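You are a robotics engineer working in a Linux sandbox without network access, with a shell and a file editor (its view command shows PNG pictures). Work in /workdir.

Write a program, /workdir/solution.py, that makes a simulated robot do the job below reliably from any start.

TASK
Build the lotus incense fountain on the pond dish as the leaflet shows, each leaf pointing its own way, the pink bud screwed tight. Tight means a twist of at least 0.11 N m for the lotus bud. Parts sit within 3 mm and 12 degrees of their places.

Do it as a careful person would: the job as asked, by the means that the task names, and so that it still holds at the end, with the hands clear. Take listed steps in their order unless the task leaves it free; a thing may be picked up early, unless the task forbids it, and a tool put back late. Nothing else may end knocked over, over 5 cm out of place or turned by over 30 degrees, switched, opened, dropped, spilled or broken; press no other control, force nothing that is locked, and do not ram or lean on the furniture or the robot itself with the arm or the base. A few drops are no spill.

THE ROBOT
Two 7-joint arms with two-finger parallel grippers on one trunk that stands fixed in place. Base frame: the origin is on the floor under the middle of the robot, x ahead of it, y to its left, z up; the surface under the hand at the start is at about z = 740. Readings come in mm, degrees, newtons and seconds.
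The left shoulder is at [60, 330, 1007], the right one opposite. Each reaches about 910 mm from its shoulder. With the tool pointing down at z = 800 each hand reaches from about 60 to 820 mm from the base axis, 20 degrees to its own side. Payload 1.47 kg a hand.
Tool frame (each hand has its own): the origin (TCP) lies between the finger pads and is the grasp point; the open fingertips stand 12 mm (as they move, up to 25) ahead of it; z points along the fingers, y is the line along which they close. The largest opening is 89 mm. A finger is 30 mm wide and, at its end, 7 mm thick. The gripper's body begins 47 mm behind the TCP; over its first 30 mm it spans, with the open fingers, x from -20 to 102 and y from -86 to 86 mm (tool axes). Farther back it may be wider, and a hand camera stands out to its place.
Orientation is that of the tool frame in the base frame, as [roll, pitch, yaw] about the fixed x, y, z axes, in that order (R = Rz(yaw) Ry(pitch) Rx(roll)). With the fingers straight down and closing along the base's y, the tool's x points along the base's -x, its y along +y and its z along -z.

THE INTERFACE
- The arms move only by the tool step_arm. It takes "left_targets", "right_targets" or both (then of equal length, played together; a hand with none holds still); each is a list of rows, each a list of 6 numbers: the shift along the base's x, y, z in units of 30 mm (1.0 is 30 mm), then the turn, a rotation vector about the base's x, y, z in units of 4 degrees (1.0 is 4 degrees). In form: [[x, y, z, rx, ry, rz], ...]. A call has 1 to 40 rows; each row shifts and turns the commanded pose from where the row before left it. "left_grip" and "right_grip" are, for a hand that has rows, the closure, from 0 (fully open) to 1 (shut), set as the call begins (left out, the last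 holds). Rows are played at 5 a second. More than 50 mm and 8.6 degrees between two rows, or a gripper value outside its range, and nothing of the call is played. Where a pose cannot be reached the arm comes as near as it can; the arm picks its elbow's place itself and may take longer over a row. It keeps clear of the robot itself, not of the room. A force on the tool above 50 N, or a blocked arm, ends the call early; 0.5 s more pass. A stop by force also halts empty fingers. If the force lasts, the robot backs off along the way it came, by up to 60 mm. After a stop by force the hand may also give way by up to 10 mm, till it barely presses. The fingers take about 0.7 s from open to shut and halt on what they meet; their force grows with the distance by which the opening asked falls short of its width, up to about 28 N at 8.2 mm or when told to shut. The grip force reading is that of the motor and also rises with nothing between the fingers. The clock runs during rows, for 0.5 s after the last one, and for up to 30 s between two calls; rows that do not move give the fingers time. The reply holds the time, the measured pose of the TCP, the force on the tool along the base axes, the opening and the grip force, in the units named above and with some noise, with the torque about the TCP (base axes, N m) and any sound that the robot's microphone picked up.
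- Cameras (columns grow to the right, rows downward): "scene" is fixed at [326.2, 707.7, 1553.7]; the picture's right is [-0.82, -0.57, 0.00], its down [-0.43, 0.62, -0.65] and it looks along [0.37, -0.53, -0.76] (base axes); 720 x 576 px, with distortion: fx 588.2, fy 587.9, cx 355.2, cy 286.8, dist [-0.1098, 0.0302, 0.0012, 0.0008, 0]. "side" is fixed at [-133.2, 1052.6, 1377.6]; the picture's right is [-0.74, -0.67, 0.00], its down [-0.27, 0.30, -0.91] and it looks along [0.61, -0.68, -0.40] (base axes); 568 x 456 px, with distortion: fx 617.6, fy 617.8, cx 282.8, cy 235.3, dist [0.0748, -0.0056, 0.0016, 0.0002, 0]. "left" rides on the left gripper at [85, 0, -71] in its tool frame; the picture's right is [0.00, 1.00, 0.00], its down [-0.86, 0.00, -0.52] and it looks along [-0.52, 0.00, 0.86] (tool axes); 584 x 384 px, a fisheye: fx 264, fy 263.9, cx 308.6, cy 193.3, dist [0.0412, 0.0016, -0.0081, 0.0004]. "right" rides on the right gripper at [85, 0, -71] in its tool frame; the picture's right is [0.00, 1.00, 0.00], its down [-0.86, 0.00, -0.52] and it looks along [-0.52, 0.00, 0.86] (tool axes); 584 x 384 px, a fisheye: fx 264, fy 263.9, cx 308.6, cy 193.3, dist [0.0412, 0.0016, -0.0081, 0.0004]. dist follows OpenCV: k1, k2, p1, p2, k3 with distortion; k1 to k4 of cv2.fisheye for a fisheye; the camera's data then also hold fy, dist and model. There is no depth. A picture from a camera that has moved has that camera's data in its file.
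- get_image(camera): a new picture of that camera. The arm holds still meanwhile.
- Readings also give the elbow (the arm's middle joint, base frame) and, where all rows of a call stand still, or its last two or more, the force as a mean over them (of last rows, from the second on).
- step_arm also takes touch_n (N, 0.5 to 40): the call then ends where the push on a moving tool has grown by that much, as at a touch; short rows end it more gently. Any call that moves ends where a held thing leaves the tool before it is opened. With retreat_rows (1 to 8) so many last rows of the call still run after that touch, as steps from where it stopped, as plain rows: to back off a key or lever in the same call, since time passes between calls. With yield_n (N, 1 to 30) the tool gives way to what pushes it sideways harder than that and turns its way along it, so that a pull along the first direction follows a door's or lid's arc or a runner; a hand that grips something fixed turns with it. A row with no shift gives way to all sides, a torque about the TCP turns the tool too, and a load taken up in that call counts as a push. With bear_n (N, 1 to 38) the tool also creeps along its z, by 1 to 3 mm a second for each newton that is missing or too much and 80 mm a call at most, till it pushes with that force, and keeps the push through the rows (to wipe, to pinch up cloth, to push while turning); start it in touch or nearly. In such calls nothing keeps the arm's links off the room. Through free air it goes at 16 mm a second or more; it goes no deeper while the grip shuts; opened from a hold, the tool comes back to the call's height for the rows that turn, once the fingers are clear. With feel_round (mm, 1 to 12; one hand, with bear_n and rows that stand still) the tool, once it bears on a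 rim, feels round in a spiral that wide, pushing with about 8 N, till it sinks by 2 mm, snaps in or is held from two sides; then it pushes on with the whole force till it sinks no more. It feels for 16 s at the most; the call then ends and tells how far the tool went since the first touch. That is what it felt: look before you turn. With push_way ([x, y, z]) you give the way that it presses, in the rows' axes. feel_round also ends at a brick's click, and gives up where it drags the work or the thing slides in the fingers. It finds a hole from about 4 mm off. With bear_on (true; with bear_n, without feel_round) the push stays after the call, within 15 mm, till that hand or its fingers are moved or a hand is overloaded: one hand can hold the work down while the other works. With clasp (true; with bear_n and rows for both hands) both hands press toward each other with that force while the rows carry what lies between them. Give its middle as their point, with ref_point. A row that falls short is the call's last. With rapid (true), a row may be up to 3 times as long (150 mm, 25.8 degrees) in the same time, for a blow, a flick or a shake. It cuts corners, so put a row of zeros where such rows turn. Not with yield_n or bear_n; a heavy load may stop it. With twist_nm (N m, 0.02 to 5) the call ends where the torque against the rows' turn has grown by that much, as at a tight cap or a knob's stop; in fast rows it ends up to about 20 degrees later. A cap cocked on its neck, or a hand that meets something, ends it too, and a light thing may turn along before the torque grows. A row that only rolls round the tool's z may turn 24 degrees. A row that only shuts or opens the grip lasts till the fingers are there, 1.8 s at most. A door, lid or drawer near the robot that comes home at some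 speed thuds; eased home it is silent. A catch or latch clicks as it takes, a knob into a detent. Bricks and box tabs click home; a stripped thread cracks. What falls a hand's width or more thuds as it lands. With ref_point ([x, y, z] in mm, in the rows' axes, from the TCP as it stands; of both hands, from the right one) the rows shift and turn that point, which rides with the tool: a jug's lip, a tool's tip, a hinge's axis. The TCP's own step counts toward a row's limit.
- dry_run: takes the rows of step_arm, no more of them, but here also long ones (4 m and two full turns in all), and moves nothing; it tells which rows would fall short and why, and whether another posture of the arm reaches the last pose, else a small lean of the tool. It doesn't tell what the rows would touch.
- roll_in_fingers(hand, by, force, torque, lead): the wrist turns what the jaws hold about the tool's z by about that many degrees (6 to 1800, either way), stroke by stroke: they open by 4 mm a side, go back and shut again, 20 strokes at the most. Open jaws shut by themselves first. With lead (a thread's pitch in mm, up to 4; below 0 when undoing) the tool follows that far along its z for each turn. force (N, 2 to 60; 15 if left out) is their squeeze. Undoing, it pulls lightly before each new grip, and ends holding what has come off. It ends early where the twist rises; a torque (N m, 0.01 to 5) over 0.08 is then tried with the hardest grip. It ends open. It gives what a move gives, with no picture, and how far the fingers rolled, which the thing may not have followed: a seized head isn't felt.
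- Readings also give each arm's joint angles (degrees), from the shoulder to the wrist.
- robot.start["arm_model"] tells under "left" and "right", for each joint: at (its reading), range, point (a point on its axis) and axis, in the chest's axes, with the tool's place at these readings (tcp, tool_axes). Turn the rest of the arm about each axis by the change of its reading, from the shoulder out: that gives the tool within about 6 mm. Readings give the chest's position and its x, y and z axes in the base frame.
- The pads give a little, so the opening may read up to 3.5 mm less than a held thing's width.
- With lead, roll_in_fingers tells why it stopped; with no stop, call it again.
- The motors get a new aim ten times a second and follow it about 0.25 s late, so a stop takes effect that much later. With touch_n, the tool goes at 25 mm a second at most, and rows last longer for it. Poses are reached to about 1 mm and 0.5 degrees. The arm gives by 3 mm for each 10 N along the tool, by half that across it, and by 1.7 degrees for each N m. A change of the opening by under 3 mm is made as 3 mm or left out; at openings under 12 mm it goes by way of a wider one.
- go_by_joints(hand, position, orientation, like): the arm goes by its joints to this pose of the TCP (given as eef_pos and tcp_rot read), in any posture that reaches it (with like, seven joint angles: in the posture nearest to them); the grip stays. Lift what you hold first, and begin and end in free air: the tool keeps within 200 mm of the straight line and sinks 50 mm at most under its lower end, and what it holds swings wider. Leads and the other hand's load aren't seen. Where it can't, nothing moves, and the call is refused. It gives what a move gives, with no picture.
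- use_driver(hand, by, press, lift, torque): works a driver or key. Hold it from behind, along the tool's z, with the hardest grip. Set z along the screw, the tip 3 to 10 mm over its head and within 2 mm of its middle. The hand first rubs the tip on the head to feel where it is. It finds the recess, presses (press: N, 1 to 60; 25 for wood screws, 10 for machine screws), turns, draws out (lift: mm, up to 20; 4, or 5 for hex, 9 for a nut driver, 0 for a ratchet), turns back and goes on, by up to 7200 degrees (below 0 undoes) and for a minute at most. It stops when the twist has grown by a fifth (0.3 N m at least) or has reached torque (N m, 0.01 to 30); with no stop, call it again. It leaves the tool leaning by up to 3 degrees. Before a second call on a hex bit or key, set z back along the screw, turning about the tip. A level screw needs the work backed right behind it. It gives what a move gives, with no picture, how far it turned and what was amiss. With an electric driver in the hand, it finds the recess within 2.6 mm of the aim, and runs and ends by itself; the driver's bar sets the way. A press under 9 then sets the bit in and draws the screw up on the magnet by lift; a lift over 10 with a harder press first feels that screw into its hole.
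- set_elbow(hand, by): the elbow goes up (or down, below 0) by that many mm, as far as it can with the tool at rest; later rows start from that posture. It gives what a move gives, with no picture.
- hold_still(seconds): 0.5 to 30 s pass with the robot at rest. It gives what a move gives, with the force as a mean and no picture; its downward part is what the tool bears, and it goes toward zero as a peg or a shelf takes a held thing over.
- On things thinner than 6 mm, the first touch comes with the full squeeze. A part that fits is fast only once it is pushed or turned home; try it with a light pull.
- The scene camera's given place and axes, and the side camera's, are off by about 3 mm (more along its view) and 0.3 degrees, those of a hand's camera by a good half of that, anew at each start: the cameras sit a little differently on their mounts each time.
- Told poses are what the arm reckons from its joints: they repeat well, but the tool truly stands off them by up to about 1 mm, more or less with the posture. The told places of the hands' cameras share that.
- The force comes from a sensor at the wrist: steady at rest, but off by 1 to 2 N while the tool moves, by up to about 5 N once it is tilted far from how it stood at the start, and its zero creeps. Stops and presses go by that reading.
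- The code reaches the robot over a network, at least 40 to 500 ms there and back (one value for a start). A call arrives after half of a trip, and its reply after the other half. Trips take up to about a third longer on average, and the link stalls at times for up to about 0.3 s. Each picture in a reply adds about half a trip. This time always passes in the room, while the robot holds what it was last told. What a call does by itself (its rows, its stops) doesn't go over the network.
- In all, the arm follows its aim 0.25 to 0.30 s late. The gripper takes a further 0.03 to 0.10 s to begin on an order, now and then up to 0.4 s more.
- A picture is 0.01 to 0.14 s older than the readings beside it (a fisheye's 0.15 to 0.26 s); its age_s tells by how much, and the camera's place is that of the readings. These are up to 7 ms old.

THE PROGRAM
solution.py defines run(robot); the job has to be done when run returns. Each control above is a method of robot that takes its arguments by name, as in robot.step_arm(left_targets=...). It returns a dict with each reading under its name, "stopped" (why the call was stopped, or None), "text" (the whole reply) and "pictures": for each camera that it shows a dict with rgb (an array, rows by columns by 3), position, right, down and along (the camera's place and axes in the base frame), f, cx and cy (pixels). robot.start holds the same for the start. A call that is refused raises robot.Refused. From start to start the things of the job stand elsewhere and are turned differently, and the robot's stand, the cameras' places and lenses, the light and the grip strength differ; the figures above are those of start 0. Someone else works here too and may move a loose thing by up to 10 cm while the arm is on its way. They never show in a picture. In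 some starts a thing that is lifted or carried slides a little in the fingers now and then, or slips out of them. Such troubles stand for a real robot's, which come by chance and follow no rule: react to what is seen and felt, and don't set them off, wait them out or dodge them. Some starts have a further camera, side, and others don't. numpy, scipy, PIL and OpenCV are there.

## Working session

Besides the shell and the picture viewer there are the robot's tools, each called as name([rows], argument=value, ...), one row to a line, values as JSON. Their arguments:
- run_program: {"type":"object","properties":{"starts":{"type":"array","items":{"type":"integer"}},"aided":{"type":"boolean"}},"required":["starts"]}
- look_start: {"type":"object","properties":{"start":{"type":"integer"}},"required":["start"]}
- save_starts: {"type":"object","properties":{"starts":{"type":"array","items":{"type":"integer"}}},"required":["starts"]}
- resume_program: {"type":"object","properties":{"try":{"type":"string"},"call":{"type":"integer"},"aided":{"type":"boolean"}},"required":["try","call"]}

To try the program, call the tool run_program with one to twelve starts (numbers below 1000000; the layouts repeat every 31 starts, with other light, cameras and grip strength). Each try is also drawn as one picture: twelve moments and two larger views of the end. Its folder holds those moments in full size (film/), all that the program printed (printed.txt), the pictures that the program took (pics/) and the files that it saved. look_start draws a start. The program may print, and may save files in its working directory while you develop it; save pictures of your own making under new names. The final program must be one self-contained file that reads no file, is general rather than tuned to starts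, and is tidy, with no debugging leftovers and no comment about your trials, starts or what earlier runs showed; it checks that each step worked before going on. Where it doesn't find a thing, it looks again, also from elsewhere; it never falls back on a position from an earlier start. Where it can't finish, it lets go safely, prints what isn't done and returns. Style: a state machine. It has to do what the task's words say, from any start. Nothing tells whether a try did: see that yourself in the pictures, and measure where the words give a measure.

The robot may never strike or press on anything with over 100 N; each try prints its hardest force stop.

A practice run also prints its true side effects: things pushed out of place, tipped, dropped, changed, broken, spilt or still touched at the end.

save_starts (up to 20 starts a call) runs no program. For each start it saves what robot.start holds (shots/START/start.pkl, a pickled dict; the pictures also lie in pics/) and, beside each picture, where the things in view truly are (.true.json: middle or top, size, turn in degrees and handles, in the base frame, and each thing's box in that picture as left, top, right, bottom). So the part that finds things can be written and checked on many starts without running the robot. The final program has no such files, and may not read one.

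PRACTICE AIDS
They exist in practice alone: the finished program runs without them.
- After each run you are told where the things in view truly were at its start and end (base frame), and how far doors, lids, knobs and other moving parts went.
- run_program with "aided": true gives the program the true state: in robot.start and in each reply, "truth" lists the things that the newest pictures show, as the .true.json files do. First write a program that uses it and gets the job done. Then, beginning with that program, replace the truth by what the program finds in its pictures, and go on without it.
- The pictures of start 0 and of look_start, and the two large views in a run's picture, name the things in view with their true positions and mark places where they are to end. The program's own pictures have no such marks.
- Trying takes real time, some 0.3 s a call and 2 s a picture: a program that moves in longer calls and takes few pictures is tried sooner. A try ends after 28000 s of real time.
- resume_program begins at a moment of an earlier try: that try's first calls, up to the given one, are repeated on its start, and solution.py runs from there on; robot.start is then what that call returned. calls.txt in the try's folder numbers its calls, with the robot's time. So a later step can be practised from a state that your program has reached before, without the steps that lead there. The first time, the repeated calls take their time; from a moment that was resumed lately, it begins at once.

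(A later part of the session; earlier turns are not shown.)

```bash
cd /workdir && wc -l src/*.py && cat src/00_head.py src/05_const.py src/10_geom.py src/20_view.py src/25_hues.py src/40_kin.py
```

```text
   12 src/00_head.py
   11 src/05_const.py
   92 src/10_geom.py
  202 src/20_view.py
   73 src/25_hues.py
  112 src/40_kin.py
  134 src/44_shapes.py
  121 src/46_parts.py
  182 src/50_room.py
   98 src/60_arm.py
  262 src/70_bench.py
  423 src/80_task.py
 1722 total
"""Builds the lotus incense fountain on its pond dish."""
import math
import time
from collections import namedtuple
from contextlib import suppress
from enum import Enum

import cv2
import numpy as np
from scipy.ndimage import gaussian_filter1d, maximum_filter1d
from scipy.spatial.transform import Rotation

TABLE = 740.0         # height of the table top, mm
SETTLING_TIME = 0.5   # wait before a picture, s
HOVER = 70.0          # height from which the hand comes straight down, mm
SPARE_GAP = 18.0      # how much wider than a part the fingers open to take it, mm
SHADED = 0.5          # weight of the hue in fits to a part that the hand may shade
STROKE = 90           # turn of the bud per grip, degrees
TIGHT = 0.11          # twist that the bud has to bear, N m
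FIRM = 0.15           # twist to which it is tightened, N m
PATIENCE = 9          # setbacks per part


# ---------------------------------------------------------------- geometry

X, Y, Z = np.eye(3)
TOOL_DOWN = np.diag([-1.0, 1.0, -1.0])


def unit(v):
    v = np.asarray(v, float)
    return v / (np.linalg.norm(v, axis=-1, keepdims=True) + 1e-12)


def norm(v):
    return np.linalg.norm(v, axis=-1)


def wrap(degrees):
    return (degrees + 180.0) % 360.0 - 180.0


def bearing(v):
    return math.degrees(math.atan2(v[1], v[0]))


def angle_between(a, b):
    return math.degrees(math.acos(np.clip(unit(a) @ unit(b), -1.0, 1.0)))


def turn(vector):
    """Rotation matrix of a rotation vector in degrees."""
    return Rotation.from_rotvec(vector, degrees=True).as_matrix()


def turn_vector(matrix):
    return Rotation.from_matrix(matrix).as_rotvec(degrees=True)


def roll_pitch_yaw(R):
    yaw = bearing(R[:, 0])
    rest = turn(-Z * yaw) @ R
    return [bearing((rest[1, 1], -rest[1, 2])), bearing((rest[0, 0], -rest[2, 0])), yaw]


def attitude(heading, lean):
    """Tool axes with the camera facing `heading`; a positive lean lowers the camera."""
    return turn(Z * heading) @ turn(-Y * lean) @ TOOL_DOWN


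def circle(radius, z=0.0, count=48, centre=(0.0, 0.0)):
    a = np.arange(count) * 2 * np.pi / count
    return np.c_[centre[0] + radius * np.cos(a), centre[1] + radius * np.sin(a), np.full(count, z)]


def ramp(value, zero, one):
    return np.clip((value - zero) / (one - zero), 0.0, 1.0)


class Pose:
    """A rigid transform; `a @ b` chains two, `a(points)` maps points."""

    def __init__(self, p=(0.0, 0.0, 0.0), R=np.eye(3)):
        self.p, self.R = np.array(p, float), np.array(R, float)

    def __call__(self, points):
        return np.asarray(points, float) @ self.R.T + self.p

    def __matmul__(self, other):
        return Pose(self(other.p), self.R @ other.R)

    @staticmethod
    def upright(p, yaw=0.0):
        return Pose(p, turn(Z * yaw))

    @property
    def inverse(self):
        return Pose(-self.R.T @ self.p, self.R.T)

    @property
    def axis(self):
        return self.R[:, 2]

    @property
    def yaw(self):
        return bearing(self.R[:, 0])

    def shifted(self, by):
        return Pose(self.p + by, self.R)

    def turned(self, vector, about):
        R = turn(vector)
        return Pose(R @ (self.p - about) + about, R @ self.R)


# ---------------------------------------------------------------- pictures

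def log_colour(rgb):
    """Log red/green, log blue/green and log brightness."""
    c = np.log(np.maximum(rgb, 0.0) + 6.0)
    return np.stack([c[..., 0] - c[..., 1], c[..., 2] - c[..., 1], c.mean(-1)], -1)


class View:
    """One picture with its lens and its camera's pose; colours are read relative to the table's."""

    def __init__(self, picture, wood=None):
        self.rgb = np.asarray(picture["rgb"], np.float32)
        self.focal = np.array([picture["f"], picture.get("fy", picture["f"])], float)
        self.centre = np.array([picture["cx"], picture["cy"]], float)
        self.dist = np.array(picture.get("dist", np.zeros(5)), float)
        self.fisheye = picture.get("model") == "fisheye"
        u, _, vt = np.linalg.svd(np.array([picture[k] for k in ("right", "down", "along")], float).T)
        self.camera = Pose(picture["position"], u @ vt)
        self.tool = self.gap = None
        self.wood = self.table_colour() if wood is None else wood

    def table_colour(self):
        grid = np.mgrid[380:720:12, -350:350:12, TABLE:TABLE + 1].reshape(3, -1).T
        uv = self.project(grid)
        return np.median(log_colour(self.sample(uv[self.shows(uv)])), axis=0)

    def project(self, points):
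        q = (np.asarray(points, float) - self.camera.p) @ self.camera.R
        k = self.dist
        if self.fisheye:
            r = np.hypot(q[..., 0], q[..., 1]) + 1e-9
            t = np.minimum(np.arctan2(r, q[..., 2]), 1.6)
            s = t * t
            flat = q[..., :2] * (t * (1 + s * (k[0] + s * (k[1] + s * (k[2] + s * k[3])))) / r)[..., None]
        else:
            a, b = np.moveaxis(np.clip(q[..., :2] / np.maximum(q[..., 2:], 1.0), -1.2, 1.2), -1, 0)
            s = a * a + b * b
            gain = 1 + s * (k[0] + s * (k[1] + s * k[4]))
            flat = np.stack([a * gain + 2 * k[2] * a * b + k[3] * (s + 2 * a * a),
                             b * gain + 2 * k[3] * a * b + k[2] * (s + 2 * b * b)], -1)
        return flat * self.focal + self.centre

    def sample(self, uv, image=None):
        image = self.rgb if image is None else image
        grid = np.asarray(uv, np.float32).reshape(len(uv), -1, 2)
        values = cv2.remap(image, grid, None, cv2.INTER_LINEAR, borderMode=cv2.BORDER_REPLICATE)
        return values.reshape(uv.shape[:-1] + image.shape[2:])

    def colours(self, uv):
        return log_colour(self.sample(uv)) - self.wood

    def shows(self, uv):
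        rows, columns = self.rgb.shape[:2]
        inside = (uv > 2).all(-1) & (uv[..., 0] < columns - 3) & (uv[..., 1] < rows - 3)
        if self.fisheye:
            inside &= (norm((uv - self.centre) / self.focal) < 1.05) & (uv[..., 1] < 0.9 * rows)
        return inside

    def hull(self, points):
        """Outline of a convex solid in the picture: corner indices and their pixels."""
        uv = self.project(points)
        corners = cv2.convexHull(uv.astype(np.float32), returnPoints=False)[:, 0]
        return corners, uv[corners]

    def covers(self, points, uv, margin=2.0):
        """Which pixels lie within the outline of the convex solid spanned by the points."""
        _, outline = self.hull(points)
        side = np.roll(outline, -1, 0) - outline
        outward = unit(np.c_[side[:, 1], -side[:, 0]])
        return (uv @ outward.T - (outline * outward).sum(1)).max(-1) < margin

    def sees(self, points, past_fingers=True):
        """Which points are in the picture and not hidden by the camera's own fingers."""
        uv = self.project(points)
        seen = self.shows(uv)
        if past_fingers and self.tool is not None:
            for block in link_blocks(self.gap):
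                seen &= ~self.covers(self.tool(block), uv)
            eye = self.tool.inverse(self.camera.p)
            ray = self.tool.inverse(points) - eye + 1e-9
            tip, inner = fingertip(self.gap), self.gap / 2
            for side in (-1, 1):
                a = ((-16, side * (inner - 0.7), tip - 40) - eye) / ray
                b = ((16, side * (inner + 11), tip + 1) - eye) / ray
                seen &= np.minimum(a, b).max(-1) > np.minimum(np.maximum(a, b).min(-1), 1)
        return seen


# ---------------------------------------------------------------- fitting shapes to edges

Edges = namedtuple("Edges", "points normals hue")
Fit = namedtuple("Fit", "pose x support")


def support_of(fit):
    return fit.support


def solid_edges(view, pose, cloud, hue, spacing=2.5):
    """Points of a convex solid, in its own frame, that lie on its outline in the picture."""
    corners, uv = view.hull(pose(cloud))
    side = np.roll(uv, -1, 0) - uv
    run = np.r_[0, np.cumsum(norm(side))]
    count = int(np.clip(run[-1] / spacing, 12, 160))
    at = (np.arange(count) + 0.5) * run[-1] / count
    i = np.searchsorted(run, at) - 1
    share = ((at - run[i]) / norm(side[i]))[:, None]
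    points = cloud[corners[i]] * (1 - share) + cloud[np.roll(corners, -1)[i]] * share
    return Edges(points, unit(np.c_[side[i, 1], -side[i, 0]]), hue)


def curve_edges(view, pose, points, outward, hue, rounding=0.0):
    """Edge along a row of points; `rounding` is the radius with which the edge is rounded."""
    sight = unit(points - pose.inverse(view.camera.p))
    across = unit(np.cross(np.gradient(points, axis=0), sight))
    across *= np.sign((across * outward).sum(1))[:, None]
    points = points + rounding * across
    return Edges(points, unit(view.project(pose(points + 0.1 * across)) - view.project(pose(points))), hue)


def keep(edges, which):
    return Edges(edges.points[which], edges.normals[which], edges.hue)


def edge_strength(view, uv, edges, offsets, hue_weight):
    """How much each place along the normals looks like the border of a patch of that hue."""
    rgb = view.sample(uv[:, None] + edges.normals[:, None] * offsets[:, None])
    slope = gaussian_filter1d(rgb, 1.6, axis=1, order=1, mode="nearest")
    colour = log_colour(gaussian_filter1d(rgb, 1.6, axis=1, mode="nearest")) - view.wood
    grey = slope.mean(-1, keepdims=True)
    strength = norm(grey + 2.5 * (slope - grey))
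    likeness = np.ones_like(strength)
    if edges.hue is not None:
        share = np.pad(edges.hue(*np.moveaxis(colour, -1, 0)), ((0, 0), (4, 4)), mode="edge")
        likeness = (1.0 - hue_weight * (1.0 - share[:, :-8])) * (1.0 - 0.7 * share[:, 8:])
    return strength, likeness


def edge_peaks(strength, offsets):
    """Local maxima of the strength, and their places to a fraction of a pixel."""
    before, here, after = strength[:, :-2], strength[:, 1:-1], strength[:, 2:]
    is_peak = (here > before) & (here >= after)
    is_peak &= here > 0.5 * maximum_filter1d(strength, 13, axis=1)[:, 1:-1]
    shift = np.clip(0.5 * (after - before) / np.maximum(2 * here - before - after, 1e-6), -0.5, 0.5)
    places = offsets[1:-1] + shift * (offsets[1] - offsets[0])
    return np.pad(is_peak, ((0, 0), (1, 1))), np.pad(places, ((0, 0), (1, 1)))


def fit_shape(views, place, shape, spread, reaches=(12, 5, 3), hue_weight=0.85, past_fingers=True):
    """Finds the parameters x for which `shape`, put at `place(x, view)`, matches the pictures.

    `spread` is the expected size of each parameter. The support is the share of the outline
    that has an edge within a pixel or so.
    """
    spread = np.asarray(spread, float)
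    x = np.zeros(len(spread))
    trials = np.random.default_rng(0).normal(size=(1500, len(x))) * np.linspace(0, 1.4, 1500)[:, None]
    support = 0.0
    for reach in reaches:
        offsets = np.arange(-reach - 2, reach + 2.1, 0.5)
        slopes, scores, peaks, places = [], [], [], []
        for view in views:
            pose = place(x * spread, view)
            nudged = [place((x + 0.01 * e) * spread, view) for e in np.eye(len(x))]
            for edges in shape(view, pose):
                edges = keep(edges, view.sees(pose(edges.points), past_fingers))
                if len(edges.points) == 0:
                    continue
                uv = view.project(pose(edges.points))
                moved = np.stack([view.project(p(edges.points)) - uv for p in nudged], 1)
                strength, likeness = edge_strength(view, uv, edges, offsets, hue_weight)
                is_peak, place_of_peak = edge_peaks(strength, offsets)
                slopes.append(100 * (moved * edges.normals[:, None]).sum(-1))
                scores.append(likeness * strength ** 2 / (strength ** 2 + 25.0))
                peaks.append(is_peak)
                places.append(place_of_peak)
        if sum(map(len, slopes)) < 10:
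            return Fit(place(x * spread, views[0]), x * spread, 0.0)
        slopes, scores, peaks, places = map(np.concatenate, (slopes, scores, peaks, places))
        rows = np.arange(len(slopes))
        step = np.zeros(len(x))
        if reach > 6:
            blurred = maximum_filter1d(scores, 5, axis=1)
            blurred[:, [0, -1]] = 0.0
            for scale in (1.0, 0.35):
                tried = step + scale * trials
                columns = np.clip(np.rint((tried @ slopes.T - offsets[0]) * 2), 0, len(offsets) - 1)
                merit = blurred[rows, columns.astype(int)].mean(1) - 0.004 * ((x + tried) ** 2).sum(1)
                step = tried[merit.argmax()]
        for width in (2.5, 1.8, 1.3, 1.0) if reach > 3 else (1.2, 0.9, 0.7, 0.7):
            miss = places - (slopes @ step)[:, None]
            votes = peaks * scores * np.exp(-0.5 * (miss / width) ** 2)
            best = votes.argmax(1)
            weight = votes[rows, best]
            step = np.linalg.solve(slopes.T * weight @ slopes + 0.5 * np.eye(len(x)),
                                   slopes.T @ (weight * places[rows, best]) - 0.5 * x)
        x = x + step
        support = float(np.mean((np.abs(miss[rows, best]) < 1.3) & ((peaks * scores)[rows, best] > 0.16)))
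    return Fit(place(x * spread, views[0]), x * spread, support)


# ---------------------------------------------------------------- colours
# Each takes log red/green, log blue/green and log brightness relative to the table top.

def wooden(a, b, light):
    return ramp(np.abs(a), 0.11, 0.07) * ramp(np.abs(b + 0.04), 0.2, 0.14) * ramp(light, -1.3, -1.0)


def dark(a, b, light):
    return ramp(light, -0.3, -0.7)


def red(a, b, light):
    return ramp(a, 0.18, 0.42) * ramp(b, -0.35, -0.15) * ramp(light, 0.15, -0.15)


def black(a, b, light):
    return ramp(light, -0.2, -0.6) * ramp(np.abs(a + 0.08), 0.3, 0.17) * ramp(np.abs(b - 0.2), 0.3, 0.17)


def blue(a, b, light):
    return ramp(b, 0.38, 0.58) * ramp(a + b, -0.15, 0.05)


def green(a, b, light):
    return ramp(a, -0.22, -0.42) * ramp(b, 0.2, 0.0)


def lime(a, b, light):
    return ramp(a, -0.1, -0.24) * ramp(a, -0.6, -0.47) * ramp(b, -0.05, -0.25)


def yellow(a, b, light):
    return ramp(b, -0.25, -0.6) * ramp(np.abs(a - 0.14), 0.33, 0.2)


def white(a, b, light):
    return ramp(np.abs(b - 0.31), 0.2, 0.1) * ramp(np.abs(a + 0.14), 0.13, 0.07) * ramp(light, -0.45, 0.0)


def pink(a, b, light):
    return ramp(a, -0.06, 0.08) * ramp(b, 0.12, 0.26) * ramp(light - 0.5 * a, -0.6, -0.35)


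def teal(a, b, light):
    return ramp(a, -0.25, -0.5) * ramp(b, 0.08, 0.2) * ramp(a + b, 0.05, -0.15)


def brass(a, b, light):
    return ramp(b, -0.1, -0.4) * ramp(a, -0.3, -0.1)


def bark(a, b, light):
    brown = ramp(np.abs(a - 0.19), 0.17, 0.11) * ramp(np.abs(b + 0.04), 0.2, 0.12) * ramp(light, -0.05, -0.25)
    return np.maximum(brown, dark(a, b, light))


def pink_or_lime(a, b, light):
    return np.maximum(pink(a, b, light), ramp(a, -0.1, -0.24) * ramp(b, 0.1, -0.1))


def ground(a, b, light):
    return np.maximum(wooden(a, b, light), teal(a, b, light))


def or_anything(hue):
    """That hue, or else whatever stands out from the ground: a fallen part may show any side."""
    return lambda a, b, light: np.maximum(hue(a, b, light), 0.45 * (1.0 - ground(a, b, light)))


def not_teal(a, b, light):
    return 1.0 - teal(a, b, light)


# ---------------------------------------------------------------- the robot's body

FULL_GAP = 89.0
LINK_RADIUS = 62.0
CAMERA = Pose((85.3, -0.2, -70.76), turn(-Y * 31.13) @ turn(Z * 90))


def fingertip(gap):
    """How far the fingertips stand ahead of the TCP at this opening."""
    return math.sqrt(55.0 ** 2 - (gap / 2 - 8.9) ** 2) - 30.5


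def knuckle(gap):
    """The outermost point (y, z) of a finger's linkage."""
    return 56 + 0.35 * gap, fingertip(gap) - 62 - 0.2 * gap


def link_blocks(gap):
    """Corners, in the tool frame, of two convex blocks that hold the fingers' linkages."""
    tip, inner = fingertip(gap), gap / 2
    outline = [(inner + 2, tip - 38), (inner + 20, tip - 34), knuckle(gap), (50, -85), (13, -60)]
    return [np.array([(x, side * y, z) for x in (-15.0, 15.0) for y, z in outline]) for side in (-1, 1)]


def lattice(low, high, spacing=13.0):
    """Points on the surface of a box."""
    axes = [np.linspace(a, b, int(math.ceil(abs(b - a) / spacing)) + 1) for a, b in zip(low, high)]
    points = np.stack(np.meshgrid(*axes, indexing="ij"), -1).reshape(-1, 3)
    return points[(np.isclose(points, low) | np.isclose(points, high)).any(1)]


def hand_points(gap):
    """Points on the surface of the hand and its camera, in the tool frame."""
    tip, inner = fingertip(gap), gap / 2
    link = np.linspace((0, inner + 18, tip - 36), (0, *knuckle(gap)), 6)
    finger = np.vstack([lattice((-14.5, inner, tip - 12), (14.5, inner + 7, tip - 0.7), 8),
                        lattice((-15, inner, tip - 38), (15, inner + 12, tip - 12)),
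                        link - 9 * X, link + 9 * X])
    return np.vstack([finger, finger * (1, -1, 1),
                      lattice((-26, -52, -90), (26, 52, -50)), lattice((-36, -50, -160), (36, 50, -100), 16),
                      lattice((-54, -16, -117), (-40, 16, -80)), np.linspace((45, 0, -115), (78, 0, -95), 4),
                      CAMERA(lattice((-14, -14, -26), (14, 14, 0)))])


class Chain:
    """Kinematics of one arm, for many poses at once; angles in degrees."""

    def __init__(self, start, side):
        model = start["arm_model"][side]
        chest = Pose(start["chest position"], np.array(start["chest axes"], float).T)
        self.zero = np.array(model["at"], float)
        self.low, self.high = np.array(model["range"], float).T
        self.points, self.axes = chest(model["point"]), unit(np.array(model["axis"]) @ chest.R.T)
        self.tool = chest @ Pose(model["tcp"], np.array(model["tool_axes"], float).T)
        self.shoulder = self.points[0]

    def forward(self, q):
        """Tool positions, tool axes, and each joint's point and axis."""
        R, shift = np.tile(np.eye(3), (len(q), 1, 1)), np.zeros((len(q), 3))
        points, axes = [], []
        for point, axis, angle in zip(self.points, self.axes, np.radians(q - self.zero).T):
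            points.append(R @ point + shift)
            axes.append(R @ axis)
            K = np.cross(np.eye(3), axis)
            R = R @ (np.eye(3) + np.sin(angle)[:, None, None] * K + (1 - np.cos(angle))[:, None, None] * (K @ K))
            shift = points[-1] - R @ point
        return R @ self.tool.p + shift, R @ self.tool.R, np.stack(points, 1), np.stack(axes, 1)

    def first_guess(self, p, R):
        wrist = p - 247 * R[:, :, 2] - self.shoulder
        q = np.tile([0.0, 15, 0, 95, 0, 70, 0], (len(p), 1))
        q[:, 0] = np.degrees(np.arctan2(wrist[:, 1], wrist[:, 0])) * np.sign(self.axes[0, 2])
        _, now, _, axes = self.forward(q)
        x, z, z_now = R[:, :, 0], R[:, :, 2], now[:, :, 2]
        x = x - (z + z_now) * ((x * z_now).sum(1) / (1 + (z * z_now).sum(1)))[:, None]
        q[:, 6] = np.degrees(np.arctan2((np.cross(now[:, :, 0], x) * axes[:, 6]).sum(1), (now[:, :, 0] * x).sum(1)))
        return q

    def inverse(self, poses):
        """Elbow-up postures for the tool poses, and how awkward each is (infinite if out of reach)."""
        p, R = np.array([t.p for t in poses]), np.array([t.R for t in poses])
        q = self.first_guess(p, R)
        miss = np.ones(len(p))
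        for _ in range(25):
            busy = np.flatnonzero(miss > 3e-4)
            if len(busy) == 0:
                break
            at, facing, points, axes = self.forward(q[busy])
            error = np.c_[(p[busy] - at) / 300, Rotation.from_matrix(R[busy] @ facing.transpose(0, 2, 1)).as_rotvec()]
            J = np.concatenate([np.cross(axes, at[:, None] - points) / 300, axes], 2)
            J[:, 2] = 0
            step = np.degrees(J @ np.linalg.solve(J.transpose(0, 2, 1) @ J + 1e-3 * np.eye(6), error[..., None]))[..., 0]
            q[busy] += step * np.minimum(1, 20 / (np.abs(step).max(1, keepdims=True) + 1e-9))
            q[:, 3], q[:, 6] = np.maximum(q[:, 3], 32), wrap(q[:, 6])
            miss[busy] = norm(error)
        spare = np.minimum(q - self.low, self.high - q).min(1)
        strain = (3 * ramp(q[:, 3], 62, 32) ** 2 + 2 * ramp(q[:, 3], 140, 170) + 2 * ramp(spare, 45, 15)
                  + 2 * ramp(np.abs(q[:, 4]), 55, 130) + ramp(q[:, 5], 15, -10) + ramp(q[:, 5], 110, 150))
        return q, np.where((miss < 2e-3) & (spare > 15), strain, np.inf)

    def links(self, q):
        """Centres of balls of LINK_RADIUS that hold the wrist, the forearm and the elbow."""
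        p, R, points, axes = self.forward(q)
        wrist, elbow = points[:, 5], points[:, 3]
        back = axes[:, 4] * np.sign(((elbow - wrist) * axes[:, 4]).sum(1))[:, None]
        housings = [place + side * reach for side in (-1, 1) for place, reach in
                    ((elbow, 75 * axes[:, 3]), (wrist + 30 * back, 35 * axes[:, 5]))]
        return np.stack([p - 205 * R[:, :, 2], p - 255 * R[:, :, 2], *housings]
                        + [wrist + d * back for d in range(0, 341, 48)], 1)
```

```bash
cd /workdir && cat src/44_shapes.py src/46_parts.py
```

```text
# ---------------------------------------------------------------- the shapes of the kit
# A part's frame has its origin in the middle of its underside, on the axis of its hole, and z up.

def finger_shape(view, pose):
    inner, tip = view.gap / 2 + 0.88, fingertip(view.gap) - 0.3
    lines = [((11, inner, tip), (-11, inner, tip), (0, -1, 1), 12),
             ((-16.2, inner, tip - 4), (-16.2, inner, tip - 30), (-1, -1, 0), 14),
             ((14.4, inner + 2, tip - 0.8), (14.4, inner + 5, tip - 0.8), (1, 0, 1), 6),
             ((15, inner + 6.8, tip - 3), (15, inner + 6.8, tip - 9), (1, 1, 0), 6)]
    return [curve_edges(view, pose, np.linspace(a, b, count) * mirror, np.multiply(outward, mirror), dark)
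            for a, b, outward, count in lines for mirror in ((1, 1, 1), (1, -1, 1))]


def camera_mount(views):
    """How a hand's camera really sits, from where its pictures show the fingers."""
    def place(x, view):
        return view.camera @ Pose(x[:3], turn(x[3:])).inverse @ view.camera.inverse @ view.tool
    fit = fit_shape(views, place, finger_shape, [1.3, 1.3, 2.5, 0.15, 0.15, 0.15], past_fingers=False)
    return Pose(fit.x[:3], turn(fit.x[3:]))


def lathe(profile, centre=(0.0, 0.0)):
    return np.vstack([circle(radius, z, 64, centre) for radius, z in profile])


def balls(*spheres):
    """Points on spheres (x, y, z, radius), which together span one convex solid."""
    k = np.arange(150)
    z = 1 - (2 * k + 1) / 150
    surface = np.c_[np.sqrt(1 - z * z) * np.cos(2.39996 * k), np.sqrt(1 - z * z) * np.sin(2.39996 * k), z]
    return np.vstack([np.array(sphere[:3]) + sphere[3] * surface for sphere in spheres])


class Solids:
    """A shape made of convex solids (points, hue), lowest first; calling it gives its outline in a view."""

    def __init__(self, *solids):
        self.solids = solids
        self.points = np.vstack([cloud for cloud, _ in solids])

    def __call__(self, view, pose):
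        outline, from_above = [], pose.inverse(view.camera.p)[2] > self.solids[0][0][:, 2].max()
        for i, (cloud, hue) in enumerate(self.solids):
            edges = solid_edges(view, pose, cloud, hue)
            for k, (other, other_hue) in enumerate(self.solids):
                if k != i and ((k > i) == from_above or other_hue is hue) and len(edges.points):
                    edges = keep(edges, ~view.covers(pose(other), view.project(pose(edges.points)), -0.2))
            outline.append(edges)
        return outline


class Leaf:
    """A scalloped blade that points along x, with an upright hub that has a square hole."""

    def __init__(self, radius, middle, hue):
        a = np.linspace(-np.pi, np.pi, 132, endpoint=False) + np.pi / 132
        r = radius * (1 + 0.236 * np.exp(-(a / 0.3) ** 2) - 0.037 * np.abs(np.sin(5.5 * a)))
        self.rim = np.c_[middle + r * np.cos(a), r * np.sin(a), np.full(132, 6.2)]
        self.outward = unit(self.rim - (middle, 0, 6.2))
        self.hub = lathe([(10.4, 7), (10.4, 26.5), (9.9, 27)])
        self.crown = circle(10.4, 26.7)
        side = np.linspace((3.82, -2.5, 27), (3.82, 2.5, 27), 5)
        self.hole = [side @ turn(Z * angle) for angle in (0, 90, 180, 270)]
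        self.hue = hue
        self.points = np.vstack([self.rim, self.hub, circle(0.6 * radius, centre=(middle, 0))])

    def __call__(self, view, pose):
        sight = unit(pose.inverse(view.camera.p) - 27 * Z)
        rim = curve_edges(view, pose, self.rim, self.outward, self.hue, 1.0)
        crown = curve_edges(view, pose, self.crown, self.crown * (1, 1, 0), None)
        hub = solid_edges(view, pose, self.hub, None)
        outline = [keep(rim, ~view.covers(pose(self.hub), view.project(pose(rim.points)))),
                   keep(hub, hub.points[:, 2] > 10), keep(crown, self.crown[:, :2] @ sight[:2] > 1)]
        if sight[2] > 0.5:
            outline += [curve_edges(view, pose, side, side * (1, 1, 0), None) for side in self.hole]
        return outline


def bead_shape(hue):
    body = Solids((lathe([(10.7, 0), (12.1, 4), (12.3, 8.5), (12.1, 13), (10.7, 16.8)]), hue))

    def outline(view, pose):
        edges = body(view, pose)
        sight = unit(pose.inverse(view.camera.p) - 8.5 * Z)
        if abs(sight[2]) > 0.1:
            end = 16.8 * (sight[2] > 0)
            brim = curve_edges(view, pose, circle(10.7, end, 32), circle(1, 0, 32), None)
            edges.append(keep(brim, brim.points[:, :2] @ sight[:2] > 2))
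            if abs(sight[2]) > 0.3:
                edges.append(curve_edges(view, pose, circle(6.1, end, 24), circle(1, 0, 24), None))
        return edges
    outline.points = body.points
    return outline


def frog_shape():
    rump, neck, mirror = (-9.7, 0, 31.1, 5.4), (5.3, 0, 37.7, 6.2), (1, -1, 1)
    body = balls(rump, (0, 0, 34.2, 8.4), neck)
    head = balls(neck, (7.8, 4, 43.9, 1.1), (7.8, -4, 43.9, 1.1), (14.4, 0, 42.2, 2.5))
    leg = balls(rump, (-2.7, 11.2, 33.3, 2.5), (-8.4, 9.5, 28, 3.1), (-4.6, 15.8, 26, 1))
    stump = lathe([(16.4, 0), (16.4, 24)])
    return Solids((stump, bark), *[(solid, lime) for solid in (body, head, leg, leg * mirror)])


def bud_shape():
    return Solids((lathe([(10.9, 0), (14.3, 5.4), (14.7, 17.8), (9.6, 30), (1.2, 37.9)]), pink_or_lime))


# The dish's frame lies on the table under the rod; the leaflet's view from above has x up.
DISH_RADIUS, DISH_FLOOR, DISH_RIM = 91.5, 16.0, 28.0
RING_SEAT, RING_TOP = (-46.0, -30.0), 22.0
ROD_SHOULDER, ROD_TOP = 160.0, 177.0
BOWL = [Solids((lathe([(89.5, 22.5), (90.4, 24.7), (89.5, 27), (87.3, 27.9)]), teal)),
        Solids((lathe([(22.4, DISH_FLOOR), (22.4, RING_TOP)], RING_SEAT), not_teal)),
        Solids((lathe([(14.8, DISH_FLOOR), (13.2, 30)]), not_teal))]
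ROD = Solids((np.vstack([lattice((-3.2, -2.4, 130), (3.2, 2.4, 158.5)), lattice((-2.4, -3.2, 130), (2.4, 3.2, 158.5)),
                         circle(2.83, 161)]), brass),
             (lathe([(2.83, ROD_SHOULDER), (2.83, 175.4), (1.95, ROD_TOP)]), brass))


def dish_shape(view, pose):
    outline = [edges for solid in BOWL for edges in solid(view, pose)]
    inward = -circle(1)
    facing = inward @ (pose.inverse(view.camera.p) - (*RING_SEAT, 0)) > 18.8
    for height, visible in ((DISH_FLOOR, facing), (RING_TOP, ~facing)):
        outline.append(keep(curve_edges(view, pose, circle(18.8, height, 48, RING_SEAT), inward, not_teal), visible))
    return outline


def rod_shape(lowest):
    """The rod's outline above this height."""
    return lambda view, pose: [keep(edges, edges.points[:, 2] > max(lowest, 131)) for edges in ROD(view, pose)]


# ---------------------------------------------------------------- the parts, in the leaflet's order

# `tool` is the tool's pose in the part's frame; a grip that `mounts` leaves room for the rod or the ring.
Grip = namedtuple("Grip", "tool centre width mounts cost")
BUD_WIDTH = 29.2
AZIMUTHS = [Pose.upright((0, 0, 0), yaw) for yaw in range(0, 360, 10)]


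def pinch(R, width, height, across, depth, mounts=True, cost=0.0):
    """Holds the axis' point at `height` between the pads, `across` toward the camera, `depth` from the tips."""
    return Grip(Pose(height * Z - R @ (across, 0, fingertip(width) - depth), R), height * Z, width, mounts, cost)


def end_grips(length):
    return [pinch(turn(X * roll) @ TOOL_DOWN, length, length / 2, across, 6, False, 2)
            for roll in (-90, 90) for across in (-7, 7)]


def bead_grips(near_top):
    return [pinch(attitude(0, 38), 24.5, 8.5, 9.8, 2.8), pinch(attitude(0, 0), 24.5, 8.5, 0, 5, near_top, 1),
            pinch(attitude(0, 45), 24.5, 8.5, -3, 2, True, 3),
            *[pinch(attitude(0, lean), 24.5, 8.5, 0, 7, False, 1) for lean in (-90, 90)], *end_grips(17)]


def leaf_grips(near_top):
    return [pinch(attitude(0, 38), 20.8, 20, 8, 6.3), pinch(attitude(0, 18), 20.8, 20, 5, 7, near_top, 0.5),
            pinch(attitude(0, 0), 20.8, 20, 0, 9, near_top, 0.5), pinch(attitude(0, -30), 20.8, 20, -7, 6, near_top, 1.5)]


def frog_grips():
    leans = ((0, 0, 6), (18, 7, 4), (38, 10, 4), (-18, -7, 4), (-38, -10, 4))
    return ([pinch(attitude(0, lean), 32.8, 19, across, depth, True, abs(lean - 10) / 60) for lean, across, depth in leans]
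            + [pinch(attitude(0, lean), 32.8, 17.5, lean / 30, 5, False, 1) for lean in (-60, -45, 45, 60)]
            + [pinch(attitude(0, lean), 32.8, 14, 0, 4.5, False, 2) for lean in (-125, -90, 90, 125)])


def bud_grips():
    leans = ((0, 0, 7.5, 0), (30, 7, 6, 0.3), (38, -4, 5, 0), (50, -3, 5, 0.3), (65, -3, 5, 0.8), (78, -2, 6, 1.2),
             (90, -2, 7, 1.5), (-50, 3, 5, 0.5), (-65, 3, 5, 0.8), (-78, 2, 6, 1.2), (-90, 2, 7, 1.5))
    return ([pinch(attitude(0, lean), BUD_WIDTH, 11.5, across, depth, True, cost) for lean, across, depth, cost in leans]
            + [pinch(attitude(0, lean), BUD_WIDTH, 12, lean / 20, 5, False, 1) for lean in (-130, -112, 112, 130, 145)]
            + end_grips(38))


class Part:
    """A part of the kit: how it looks, lies and is gripped, where it belongs, and where it was last seen."""

    def __init__(self, name, shape, hue, patch, seat, yaw, grips, rolls=()):
        self.name, self.shape, self.hue, self.grips = name, shape, hue, grips
        self.middle, self.radius = np.array(patch[:3], float), patch[3]
        self.keyed = yaw is not None
        self.seat = Pose.upright(seat, yaw or 0.0)
        self.on_rod = not self.seat.p[:2].any()
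        self.entry = (ROD_TOP if self.on_rod else RING_TOP) - seat[2]
        self.height = shape.points[:, 2].max()
        self.likeness = 0.58 if isinstance(shape, Leaf) else 0.5
        self.rests = [np.eye(3)] + [turn(Y * 90) @ turn(Z * roll) for roll in rolls]
        self.place, self.missing_from = None, []
        self.maybe_fallen = self.maybe_on_dish = False

    def variants(self, pose):
        """The poses that are as good as this one."""
        return [pose] if self.keyed else [pose @ azimuth for azimuth in AZIMUTHS]

    def poses_at(self, place, step, first=0):
        """The ways in which the part can rest at this place, turned in steps of so many degrees."""
        axes = [turn(Z * yaw) @ R for R in self.rests
                for yaw in (range(first, 360, step) if self.keyed or R[2, 2] < 0.5 else [0])]
        return [Pose(place - (*R[:2] @ self.middle, (self.shape.points @ R[2]).min()), R) for R in axes]


def kit():
    def bead(name, hue, level):
        return Part(name, bead_shape(hue), hue, (0, 0, 9, 12), (0, 0, level), None, bead_grips(level > 115), [0])

    def leaf(name, hue, radius, middle, level, yaw):
        return Part(name, Leaf(radius, middle, hue), hue, (middle, 0, 8, radius), (0, 0, level), yaw,
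                    leaf_grips(level > 115))

    return [Part("frog", frog_shape(), lime, (0, 0, 33, 12), (*RING_SEAT, DISH_FLOOR), 180, frog_grips(), [160, 200]),
            bead("red bead", red, 30), leaf("green leaf", green, 48.45, 26.06, 47, 90),
            bead("black bead", black, 74), leaf("yellow leaf", yellow, 40.43, 21.74, 91, 0),
            bead("blue bead", blue, 118), leaf("white leaf", white, 33.0, 17.91, 135, -90),
            Part("bud", bud_shape(), pink, (0, 0, 17, 14), (0, 0, 162), None, bud_grips(), [0])]


def sliding(pose, pivot=(0, 0, 0)):
    """Placement for fit_shape: a shift, a turn about the upright through the pivot and, if given, a roll."""
    def place(x, view):
        rolled = pose @ Pose.upright((0, 0, 0), x[4]) if len(x) > 4 else pose
        return rolled.turned(Z * x[3], pose(pivot)).shifted(x[:3])
    return place


def best_fit(views, part, guesses, rise=0.5):
    """Fits the part from each guess, which may be off by `rise` in height, and returns the best fit."""
    def fit_from(guess, shift, angle, reaches):
        roll = [2 * angle] if part.keyed and guess.axis[2] < 0.5 else []
        return fit_shape(views, sliding(guess, part.middle), part.shape, (shift, shift, rise, angle, *roll), reaches)

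    rough = sorted((fit_from(guess, 2.5, 8, (10,)) for guess in guesses), key=support_of, reverse=True)
    return max((fit_from(fit.pose, 1.5, 4, (12, 5, 3)) for fit in rough[:3 + len(rough) // 20]), key=support_of)


def recognise(view, part, place):
    """The best fit of the part, lying in any way, to the patch that was sighted over the place."""
    patch, fits = place + part.middle[2] * Z, []
    for first in (0, 10):
        slant = (view.camera.p - patch) / (view.camera.p - patch)[2] - Z
        guesses = part.poses_at(np.r_[patch[:2], place[2]], 20, first)
        guesses = [guess.shifted(slant * (guess(part.middle) - patch)[2]) for guess in guesses]
        if part.maybe_fallen:
            guesses += [guess.shifted(along * guess.axis) for guess in guesses if guess.axis[2] < 0.5
                        for along in np.arange(9, part.middle[2] - 10, 9)]
        elif part.keyed:
            guesses = [guess for guess in guesses if guess.axis[2] > 0.5]
        fits.append(best_fit([view], part, guesses))
        patch = fits[-1].pose(part.middle)
    return max(fits, key=support_of)
```

```bash
cd /workdir && cat src/50_room.py src/60_arm.py
```

```text
# ---------------------------------------------------------------- the table from above

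CELL = 2.5
GRID = np.moveaxis(np.mgrid[100:1250:CELL, -950:1000:CELL], 0, -1)
MARGINS = (3.0, 8.0, 16.0, 30.0)
WALL_HEIGHT = 2000.0
LEAFLET_HEIGHT = 275.0


def cell_of(points):
    index = np.rint((np.asarray(points)[..., :2] - GRID[0, 0]) / CELL).astype(int)
    return np.clip(index[..., 0], 0, GRID.shape[0] - 1), np.clip(index[..., 1], 0, GRID.shape[1] - 1)


def disc_kernel(radius):
    size = 2 * int(round(radius / CELL)) + 1
    return cv2.getStructuringElement(cv2.MORPH_ELLIPSE, (size, size))


def blurred(picture, kernel):
    return cv2.filter2D(picture, -1, kernel / kernel.sum())


def hue_picture(view, hue):
    colours = log_colour(cv2.GaussianBlur(view.rgb, (0, 0), 0.7)) - view.wood
    return hue(*np.moveaxis(colours, -1, 0)).astype(np.float32)


def patch_sizes(mask):
    """For each pixel of the mask, the number of pixels in the patch that it belongs to."""
    _, labels, stats, _ = cv2.connectedComponentsWithStats(mask.astype(np.uint8))
    return stats[labels, cv2.CC_STAT_AREA] * mask


def patch_spans(mask):
    """For each pixel in or beside the mask, how many pixels its patch is across."""
    _, labels, stats, _ = cv2.connectedComponentsWithStats(mask.astype(np.uint8))
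    spans = stats[:, [cv2.CC_STAT_WIDTH, cv2.CC_STAT_HEIGHT]].max(1)
    return cv2.dilate(np.float32(spans[labels] * mask), np.ones((3, 3)))


def sighting(views, hue, radius, level, where):
    """The cell at which the views best show a patch of this hue and size, or None.

    `where` weighs the cells. A view speaks against a place only if it shows bare ground there: it may be blocked.
    """
    inner = disc_kernel(0.85 * radius).astype(np.float32)
    ring = disc_kernel(1.25 * radius + 16).astype(np.float32)
    cv2.circle(ring, (len(ring) // 2,) * 2, int((1.25 * radius + 6) / CELL), 0, -1)
    total, weights = np.zeros(GRID.shape[:2]), np.full(GRID.shape[:2], 0.2)
    plane = np.dstack([GRID, np.broadcast_to(level, GRID.shape[:2])])
    for view in views:
        uv, seen = view.project(plane), view.sees(plane)
        scale = view.focal[0] / norm(plane - view.camera.p)
        picture = hue_picture(view, hue)
        compact = view.sample(uv, patch_spans(picture > 0.4)) < scale * (3 * radius + 30)
        share, bare = view.sample(uv, picture) * seen, view.sample(uv, hue_picture(view, ground)) * seen
        match = blurred(share * compact, inner) - 1.5 * blurred(share, ring)
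        weight = np.minimum(scale, 1.0) * blurred(np.maximum(share * compact, bare), inner) ** 2
        total += weight * np.maximum(match, 0) * ramp(blurred(bare, ring), -0.2, 0.5)
        weights += weight
    score = total / weights * where
    return np.unravel_index(score.argmax(), score.shape) if score.max() > 0.14 else None


def carve(views):
    """Height of whatever stands on the table: a place is empty where a view sees wood through it."""
    wood = [cv2.morphologyEx(hue_picture(v, wooden), cv2.MORPH_CLOSE, np.ones((3, 3))) for v in views]
    wood = [np.float32(patch_sizes(cv2.morphologyEx(w, cv2.MORPH_OPEN, np.ones((5, 5))) > 0.5) > 4000) for w in wood]
    coarse = GRID[::2, ::2]
    heights = np.full(coarse.shape[:2], WALL_HEIGHT, np.float32)
    for height in (90, 60, 45, 30, 20, 10, 0):
        plane = np.dstack([coarse, np.full(coarse.shape[:2], TABLE + height)])
        for view, picture in zip(views, wood):
            uv = view.project(plane)
            heights[view.shows(uv) & (view.sample(uv, picture) > 0.5)] = height
    return cv2.resize(cv2.medianBlur(heights, 3), GRID.shape[1::-1], interpolation=cv2.INTER_NEAREST)


def map_surroundings(heights):
    """The heights of the things on the table and of the walls, and where the table top is bare."""
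    sizes = patch_sizes(heights == 0)
    bare = sizes == sizes.max()
    x, y = GRID[..., 0], GRID[..., 1]
    bare_before = np.maximum.accumulate(np.where(bare, x, -np.inf), axis=0)
    leaning_card = np.minimum(15 + 1.8 * (x - bare_before), LEAFLET_HEIGHT)
    heights = np.where(np.isfinite(bare_before), np.minimum(heights, leaning_card), 0)
    heights[(x > np.percentile(x[bare], 99.8)) | (y < np.percentile(y[bare], 0.2))] = WALL_HEIGHT
    return heights.astype(np.float32), bare


def stamp(heights, centre, radius, height, hollow=0.0):
    """Puts an upright cylinder or ring on a height map."""
    distance = norm(GRID - centre[:2])
    covered = (distance <= radius) & (distance >= hollow)
    heights[covered] = np.maximum(heights[covered], height)


class Room:
    """What an arm has to keep clear of: a height map, and balls (x, y, z, radius)."""

    def __init__(self, heights, balls):
        grown = [cv2.dilate(heights, disc_kernel(margin)) for margin in MARGINS]
        self.floors = [TABLE + g + 0.6 * margin * (g > 0) for g, margin in zip(grown, MARGINS)]
        wider = cv2.dilate(grown[-1], disc_kernel(22))
        widest = cv2.dilate(wider, disc_kernel(15))
        self.link_floor = TABLE + np.maximum.reduce([grown[-1] + LINK_RADIUS, wider + 50, widest + 25])
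        self.balls = balls

    def crowding(self, points):
        """For each set of points, 0 if it has plenty of room, more if less, and infinite if it collides."""
        cells = cell_of(points)
        tight = np.array([(points[..., 2] < floor[cells]).any(-1) for floor in self.floors])
        cost = np.where(tight[0], np.inf, np.array([3.0, 1.2, 0.4]) @ tight[1:])
        return np.where(self.meets_balls(points[:, ::7], 30).any(-1), np.inf, cost)

    def meets_balls(self, points, radius):
        return (norm(points[:, :, None] - self.balls[:, :3]) < self.balls[:, 3] + radius).any(-1)

    def links_collide(self, links):
        return (links[..., 2] < self.link_floor[cell_of(links)]) | self.meets_balls(links, LINK_RADIUS + 20)

    def rate(self, chain, poses, shape):
        """Postures for the tool poses and their costs; `shape` holds the hand's points in the tool frame."""
        q, cost = chain.inverse(poses)
        good = np.flatnonzero(np.isfinite(cost))
        if len(good):
            cost[good] += self.crowding(np.array([poses[i](shape) for i in good]))
            links = chain.links(q[good])
            cramped = self.meets_balls(links, LINK_RADIUS + 110).any(-1)
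            cost[good] += np.where(self.links_collide(links).any(-1), np.inf, 4 * cramped)
        return q, cost

    def rate_swing(self, chain, start, end, shape):
        """Cost of going from one posture straight to another; a link that starts too near something may leave it."""
        q = np.linspace(start, end, int(np.abs((end - start) * (3, 3, 2, 2, 1, 1, 0.5)).max() / 3) + 4)[:-1]
        p, R, _, _ = chain.forward(q[1:])
        links = chain.links(q)
        hits = self.links_collide(links)
        leaving = np.logical_and.accumulate(hits) & (norm(links - links[0]) < 120) & ~hits[-1]
        if (hits & ~leaving).any():
            return np.inf
        return self.crowding(shape @ R.transpose(0, 2, 1) + p[:, None]).max()


def raised(chain, pose, height):
    """The tool pose lifted to this height, and drawn toward the shoulder if the arm needs that."""
    inward = unit((chain.shoulder - pose.p) * (1, 1, 0))
    poses = [pose.shifted(Z * max(height - pose.p[2], 0) + inward * d) for d in range(0, 161, 20)]
    q, strain = chain.inverse(poses)
    best = int(np.argmin(strain + 0.5 * np.arange(len(poses))))
    return [(poses[best], q[best])] if np.isfinite(strain[best]) else []


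def routes(room, arm, goal, joints, shape):
    """Clear ways to the goal, best first, each a list of (tool pose, posture)."""
    ways = [[]]
    for height in (870.0, 990.0, 1060.0):
        up, over = raised(arm.chain, arm.pose, height), raised(arm.chain, goal, height)
        ways += [up, over, up + over]
    folded = np.array([arm.joints, joints])
    folded[:, 0] = [arm.joints[0] + arm.joints[2], joints[0]]
    folded[:, 1:6] = (-15, 0, 120, 0, 70)
    p, R, _, _ = arm.chain.forward(folded)
    ways.append(up + [(Pose(*pose), q) for *pose, q in zip(p, R, folded)] + over)
    rated = []
    for way in ways:
        way = way + [(goal, joints)]
        stops = [arm.joints] + [q for _, q in way]
        cost = max(room.rate_swing(arm.chain, a, b, shape) for a, b in zip(stops, stops[1:]))
        if np.isfinite(cost):
            rated.append((cost + 0.25 * len(way) + np.abs(np.diff(stops, axis=0)).sum() / 1000, way))
    return [way for _, way in sorted(rated, key=lambda pair: pair[0])]


def viewpoint(target, heading, lean, elevation, distance):
    """Tool pose from which the hand's camera sees the target from this elevation and distance."""
    R = attitude(heading, lean)
    sight = turn(Z * heading) @ turn(Y * elevation) @ X
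    return Pose(target - distance * sight - R @ CAMERA.p, R)


# ---------------------------------------------------------------- moving an arm

class Setback(Exception):
    """A step did not work out; the state machine recovers and tries again."""


class Arm:
    """One arm, with its last readings and the pose that it is aiming at."""

    def __init__(self, robot, side):
        self.robot, self.side = robot, side
        self.chain = Chain(robot.start, side)
        self.note(robot.start)
        self.aim = self.pose
        first = View(robot.start["pictures"][side])
        self.wood, self.tool_from_camera, self.mount = first.wood, first.camera.inverse @ self.pose, Pose()
        sign = 1 if side == "left" else -1
        self.home = Pose((390, 320 * sign, TABLE + 310), attitude(-45 * sign, 0))
        self.home_joints = self.chain.inverse([self.home])[0][0]

    def view(self, picture):
        view = View(picture, self.wood)
        view.tool, view.gap = view.camera @ self.tool_from_camera, self.gap
        view.camera = view.camera @ self.mount
        return view

    def look(self):
        time.sleep(SETTLING_TIME)
        return self.view(self.robot.get_image(camera=self.side)["pictures"][self.side])

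    def balls(self, joints):
        """Balls (x, y, z, radius) that hold the arm and its hand in this posture."""
        p, R, _, _ = self.chain.forward(joints[None])
        hand = Pose(p[0], R[0])([(0, 0, -25), (0, 0, -110), (60, 0, -85)])
        centres = np.vstack([self.chain.links(joints[None])[0], hand])
        return np.c_[centres, np.full(len(centres), LINK_RADIUS)]

    def note(self, reply):
        def read(name):
            return np.array(reply[f"{self.side}_{name}"], float)
        self.pose = Pose(read("eef_pos"), Rotation.from_euler("xyz", read("tcp_rot"), degrees=True).as_matrix())
        self.joints, self.gap = read("joint angles"), float(read("finger_gap"))
        self.force, self.torque = read("force"), read("ft_torque")
        self.reply = reply
        if reply["stopped"]:
            self.aim = self.pose
        return reply["stopped"]

    def play(self, poses, gap=None, **options):
        """Runs through the poses, one a row; returns why the arm stopped early, if it did."""
        if gap is not None:
            options[f"{self.side}_grip"] = float(np.clip(1 - gap / FULL_GAP, 0, 1))
        for first in range(0, len(poses), 40):
            rows = []
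            for pose in poses[first:first + 40]:
                rows.append(np.r_[(pose.p - self.aim.p) / 30, turn_vector(pose.R @ self.aim.R.T) / 4].tolist())
                self.aim = pose
            stopped = self.note(self.robot.step_arm(**{f"{self.side}_targets": rows}, **options))
            if stopped:
                return stopped
        return None

    def line(self, goal, stride=30.0, start=None):
        start = start or self.aim
        shift, swing = goal.p - start.p, turn_vector(goal.R @ start.R.T)
        count = max(1, math.ceil(norm(shift) / stride), math.ceil(norm(swing) / 7.5))
        return [Pose(start.p + shift * s, turn(swing * s) @ start.R) for s in np.arange(1, count + 1) / count]

    def move(self, goal, stride=30.0, **options):
        return self.play(self.line(goal, stride), **options)

    def steer(self, goal, stride=30.0):
        """Like move, but from where the tool is read to be: that makes up for friction in the joints."""
        self.aim = Pose(self.pose.p, self.aim.R)
        return self.move(goal, stride)

    def set_gap(self, gap):
        self.play([self.aim] * 2, gap)

    def swing(self, pose, joints):
        """Goes by the joints to the pose, in the given posture; a way that sags or is refused is taken in halves."""
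        q = np.linspace(self.joints, joints, 13)
        p, R, _, _ = self.chain.forward(q)
        if p[:, 2].min() > min(p[0, 2], p[-1, 2]) - 25:
            try:
                reply = self.robot.go_by_joints(hand=self.side, position=pose.p.tolist(),
                                                orientation=roll_pitch_yaw(pose.R), like=q[-1].tolist())
                self.aim = pose
                return self.note(reply)
            except self.robot.Refused:
                if np.abs(q[-1] - q[0]).max() < 40:
                    raise
        return self.swing(Pose(p[6], R[6]), q[6]) or self.swing(pose, joints)

    def raise_elbow(self):
        return self.note(self.robot.set_elbow(hand=self.side, by=100))
```

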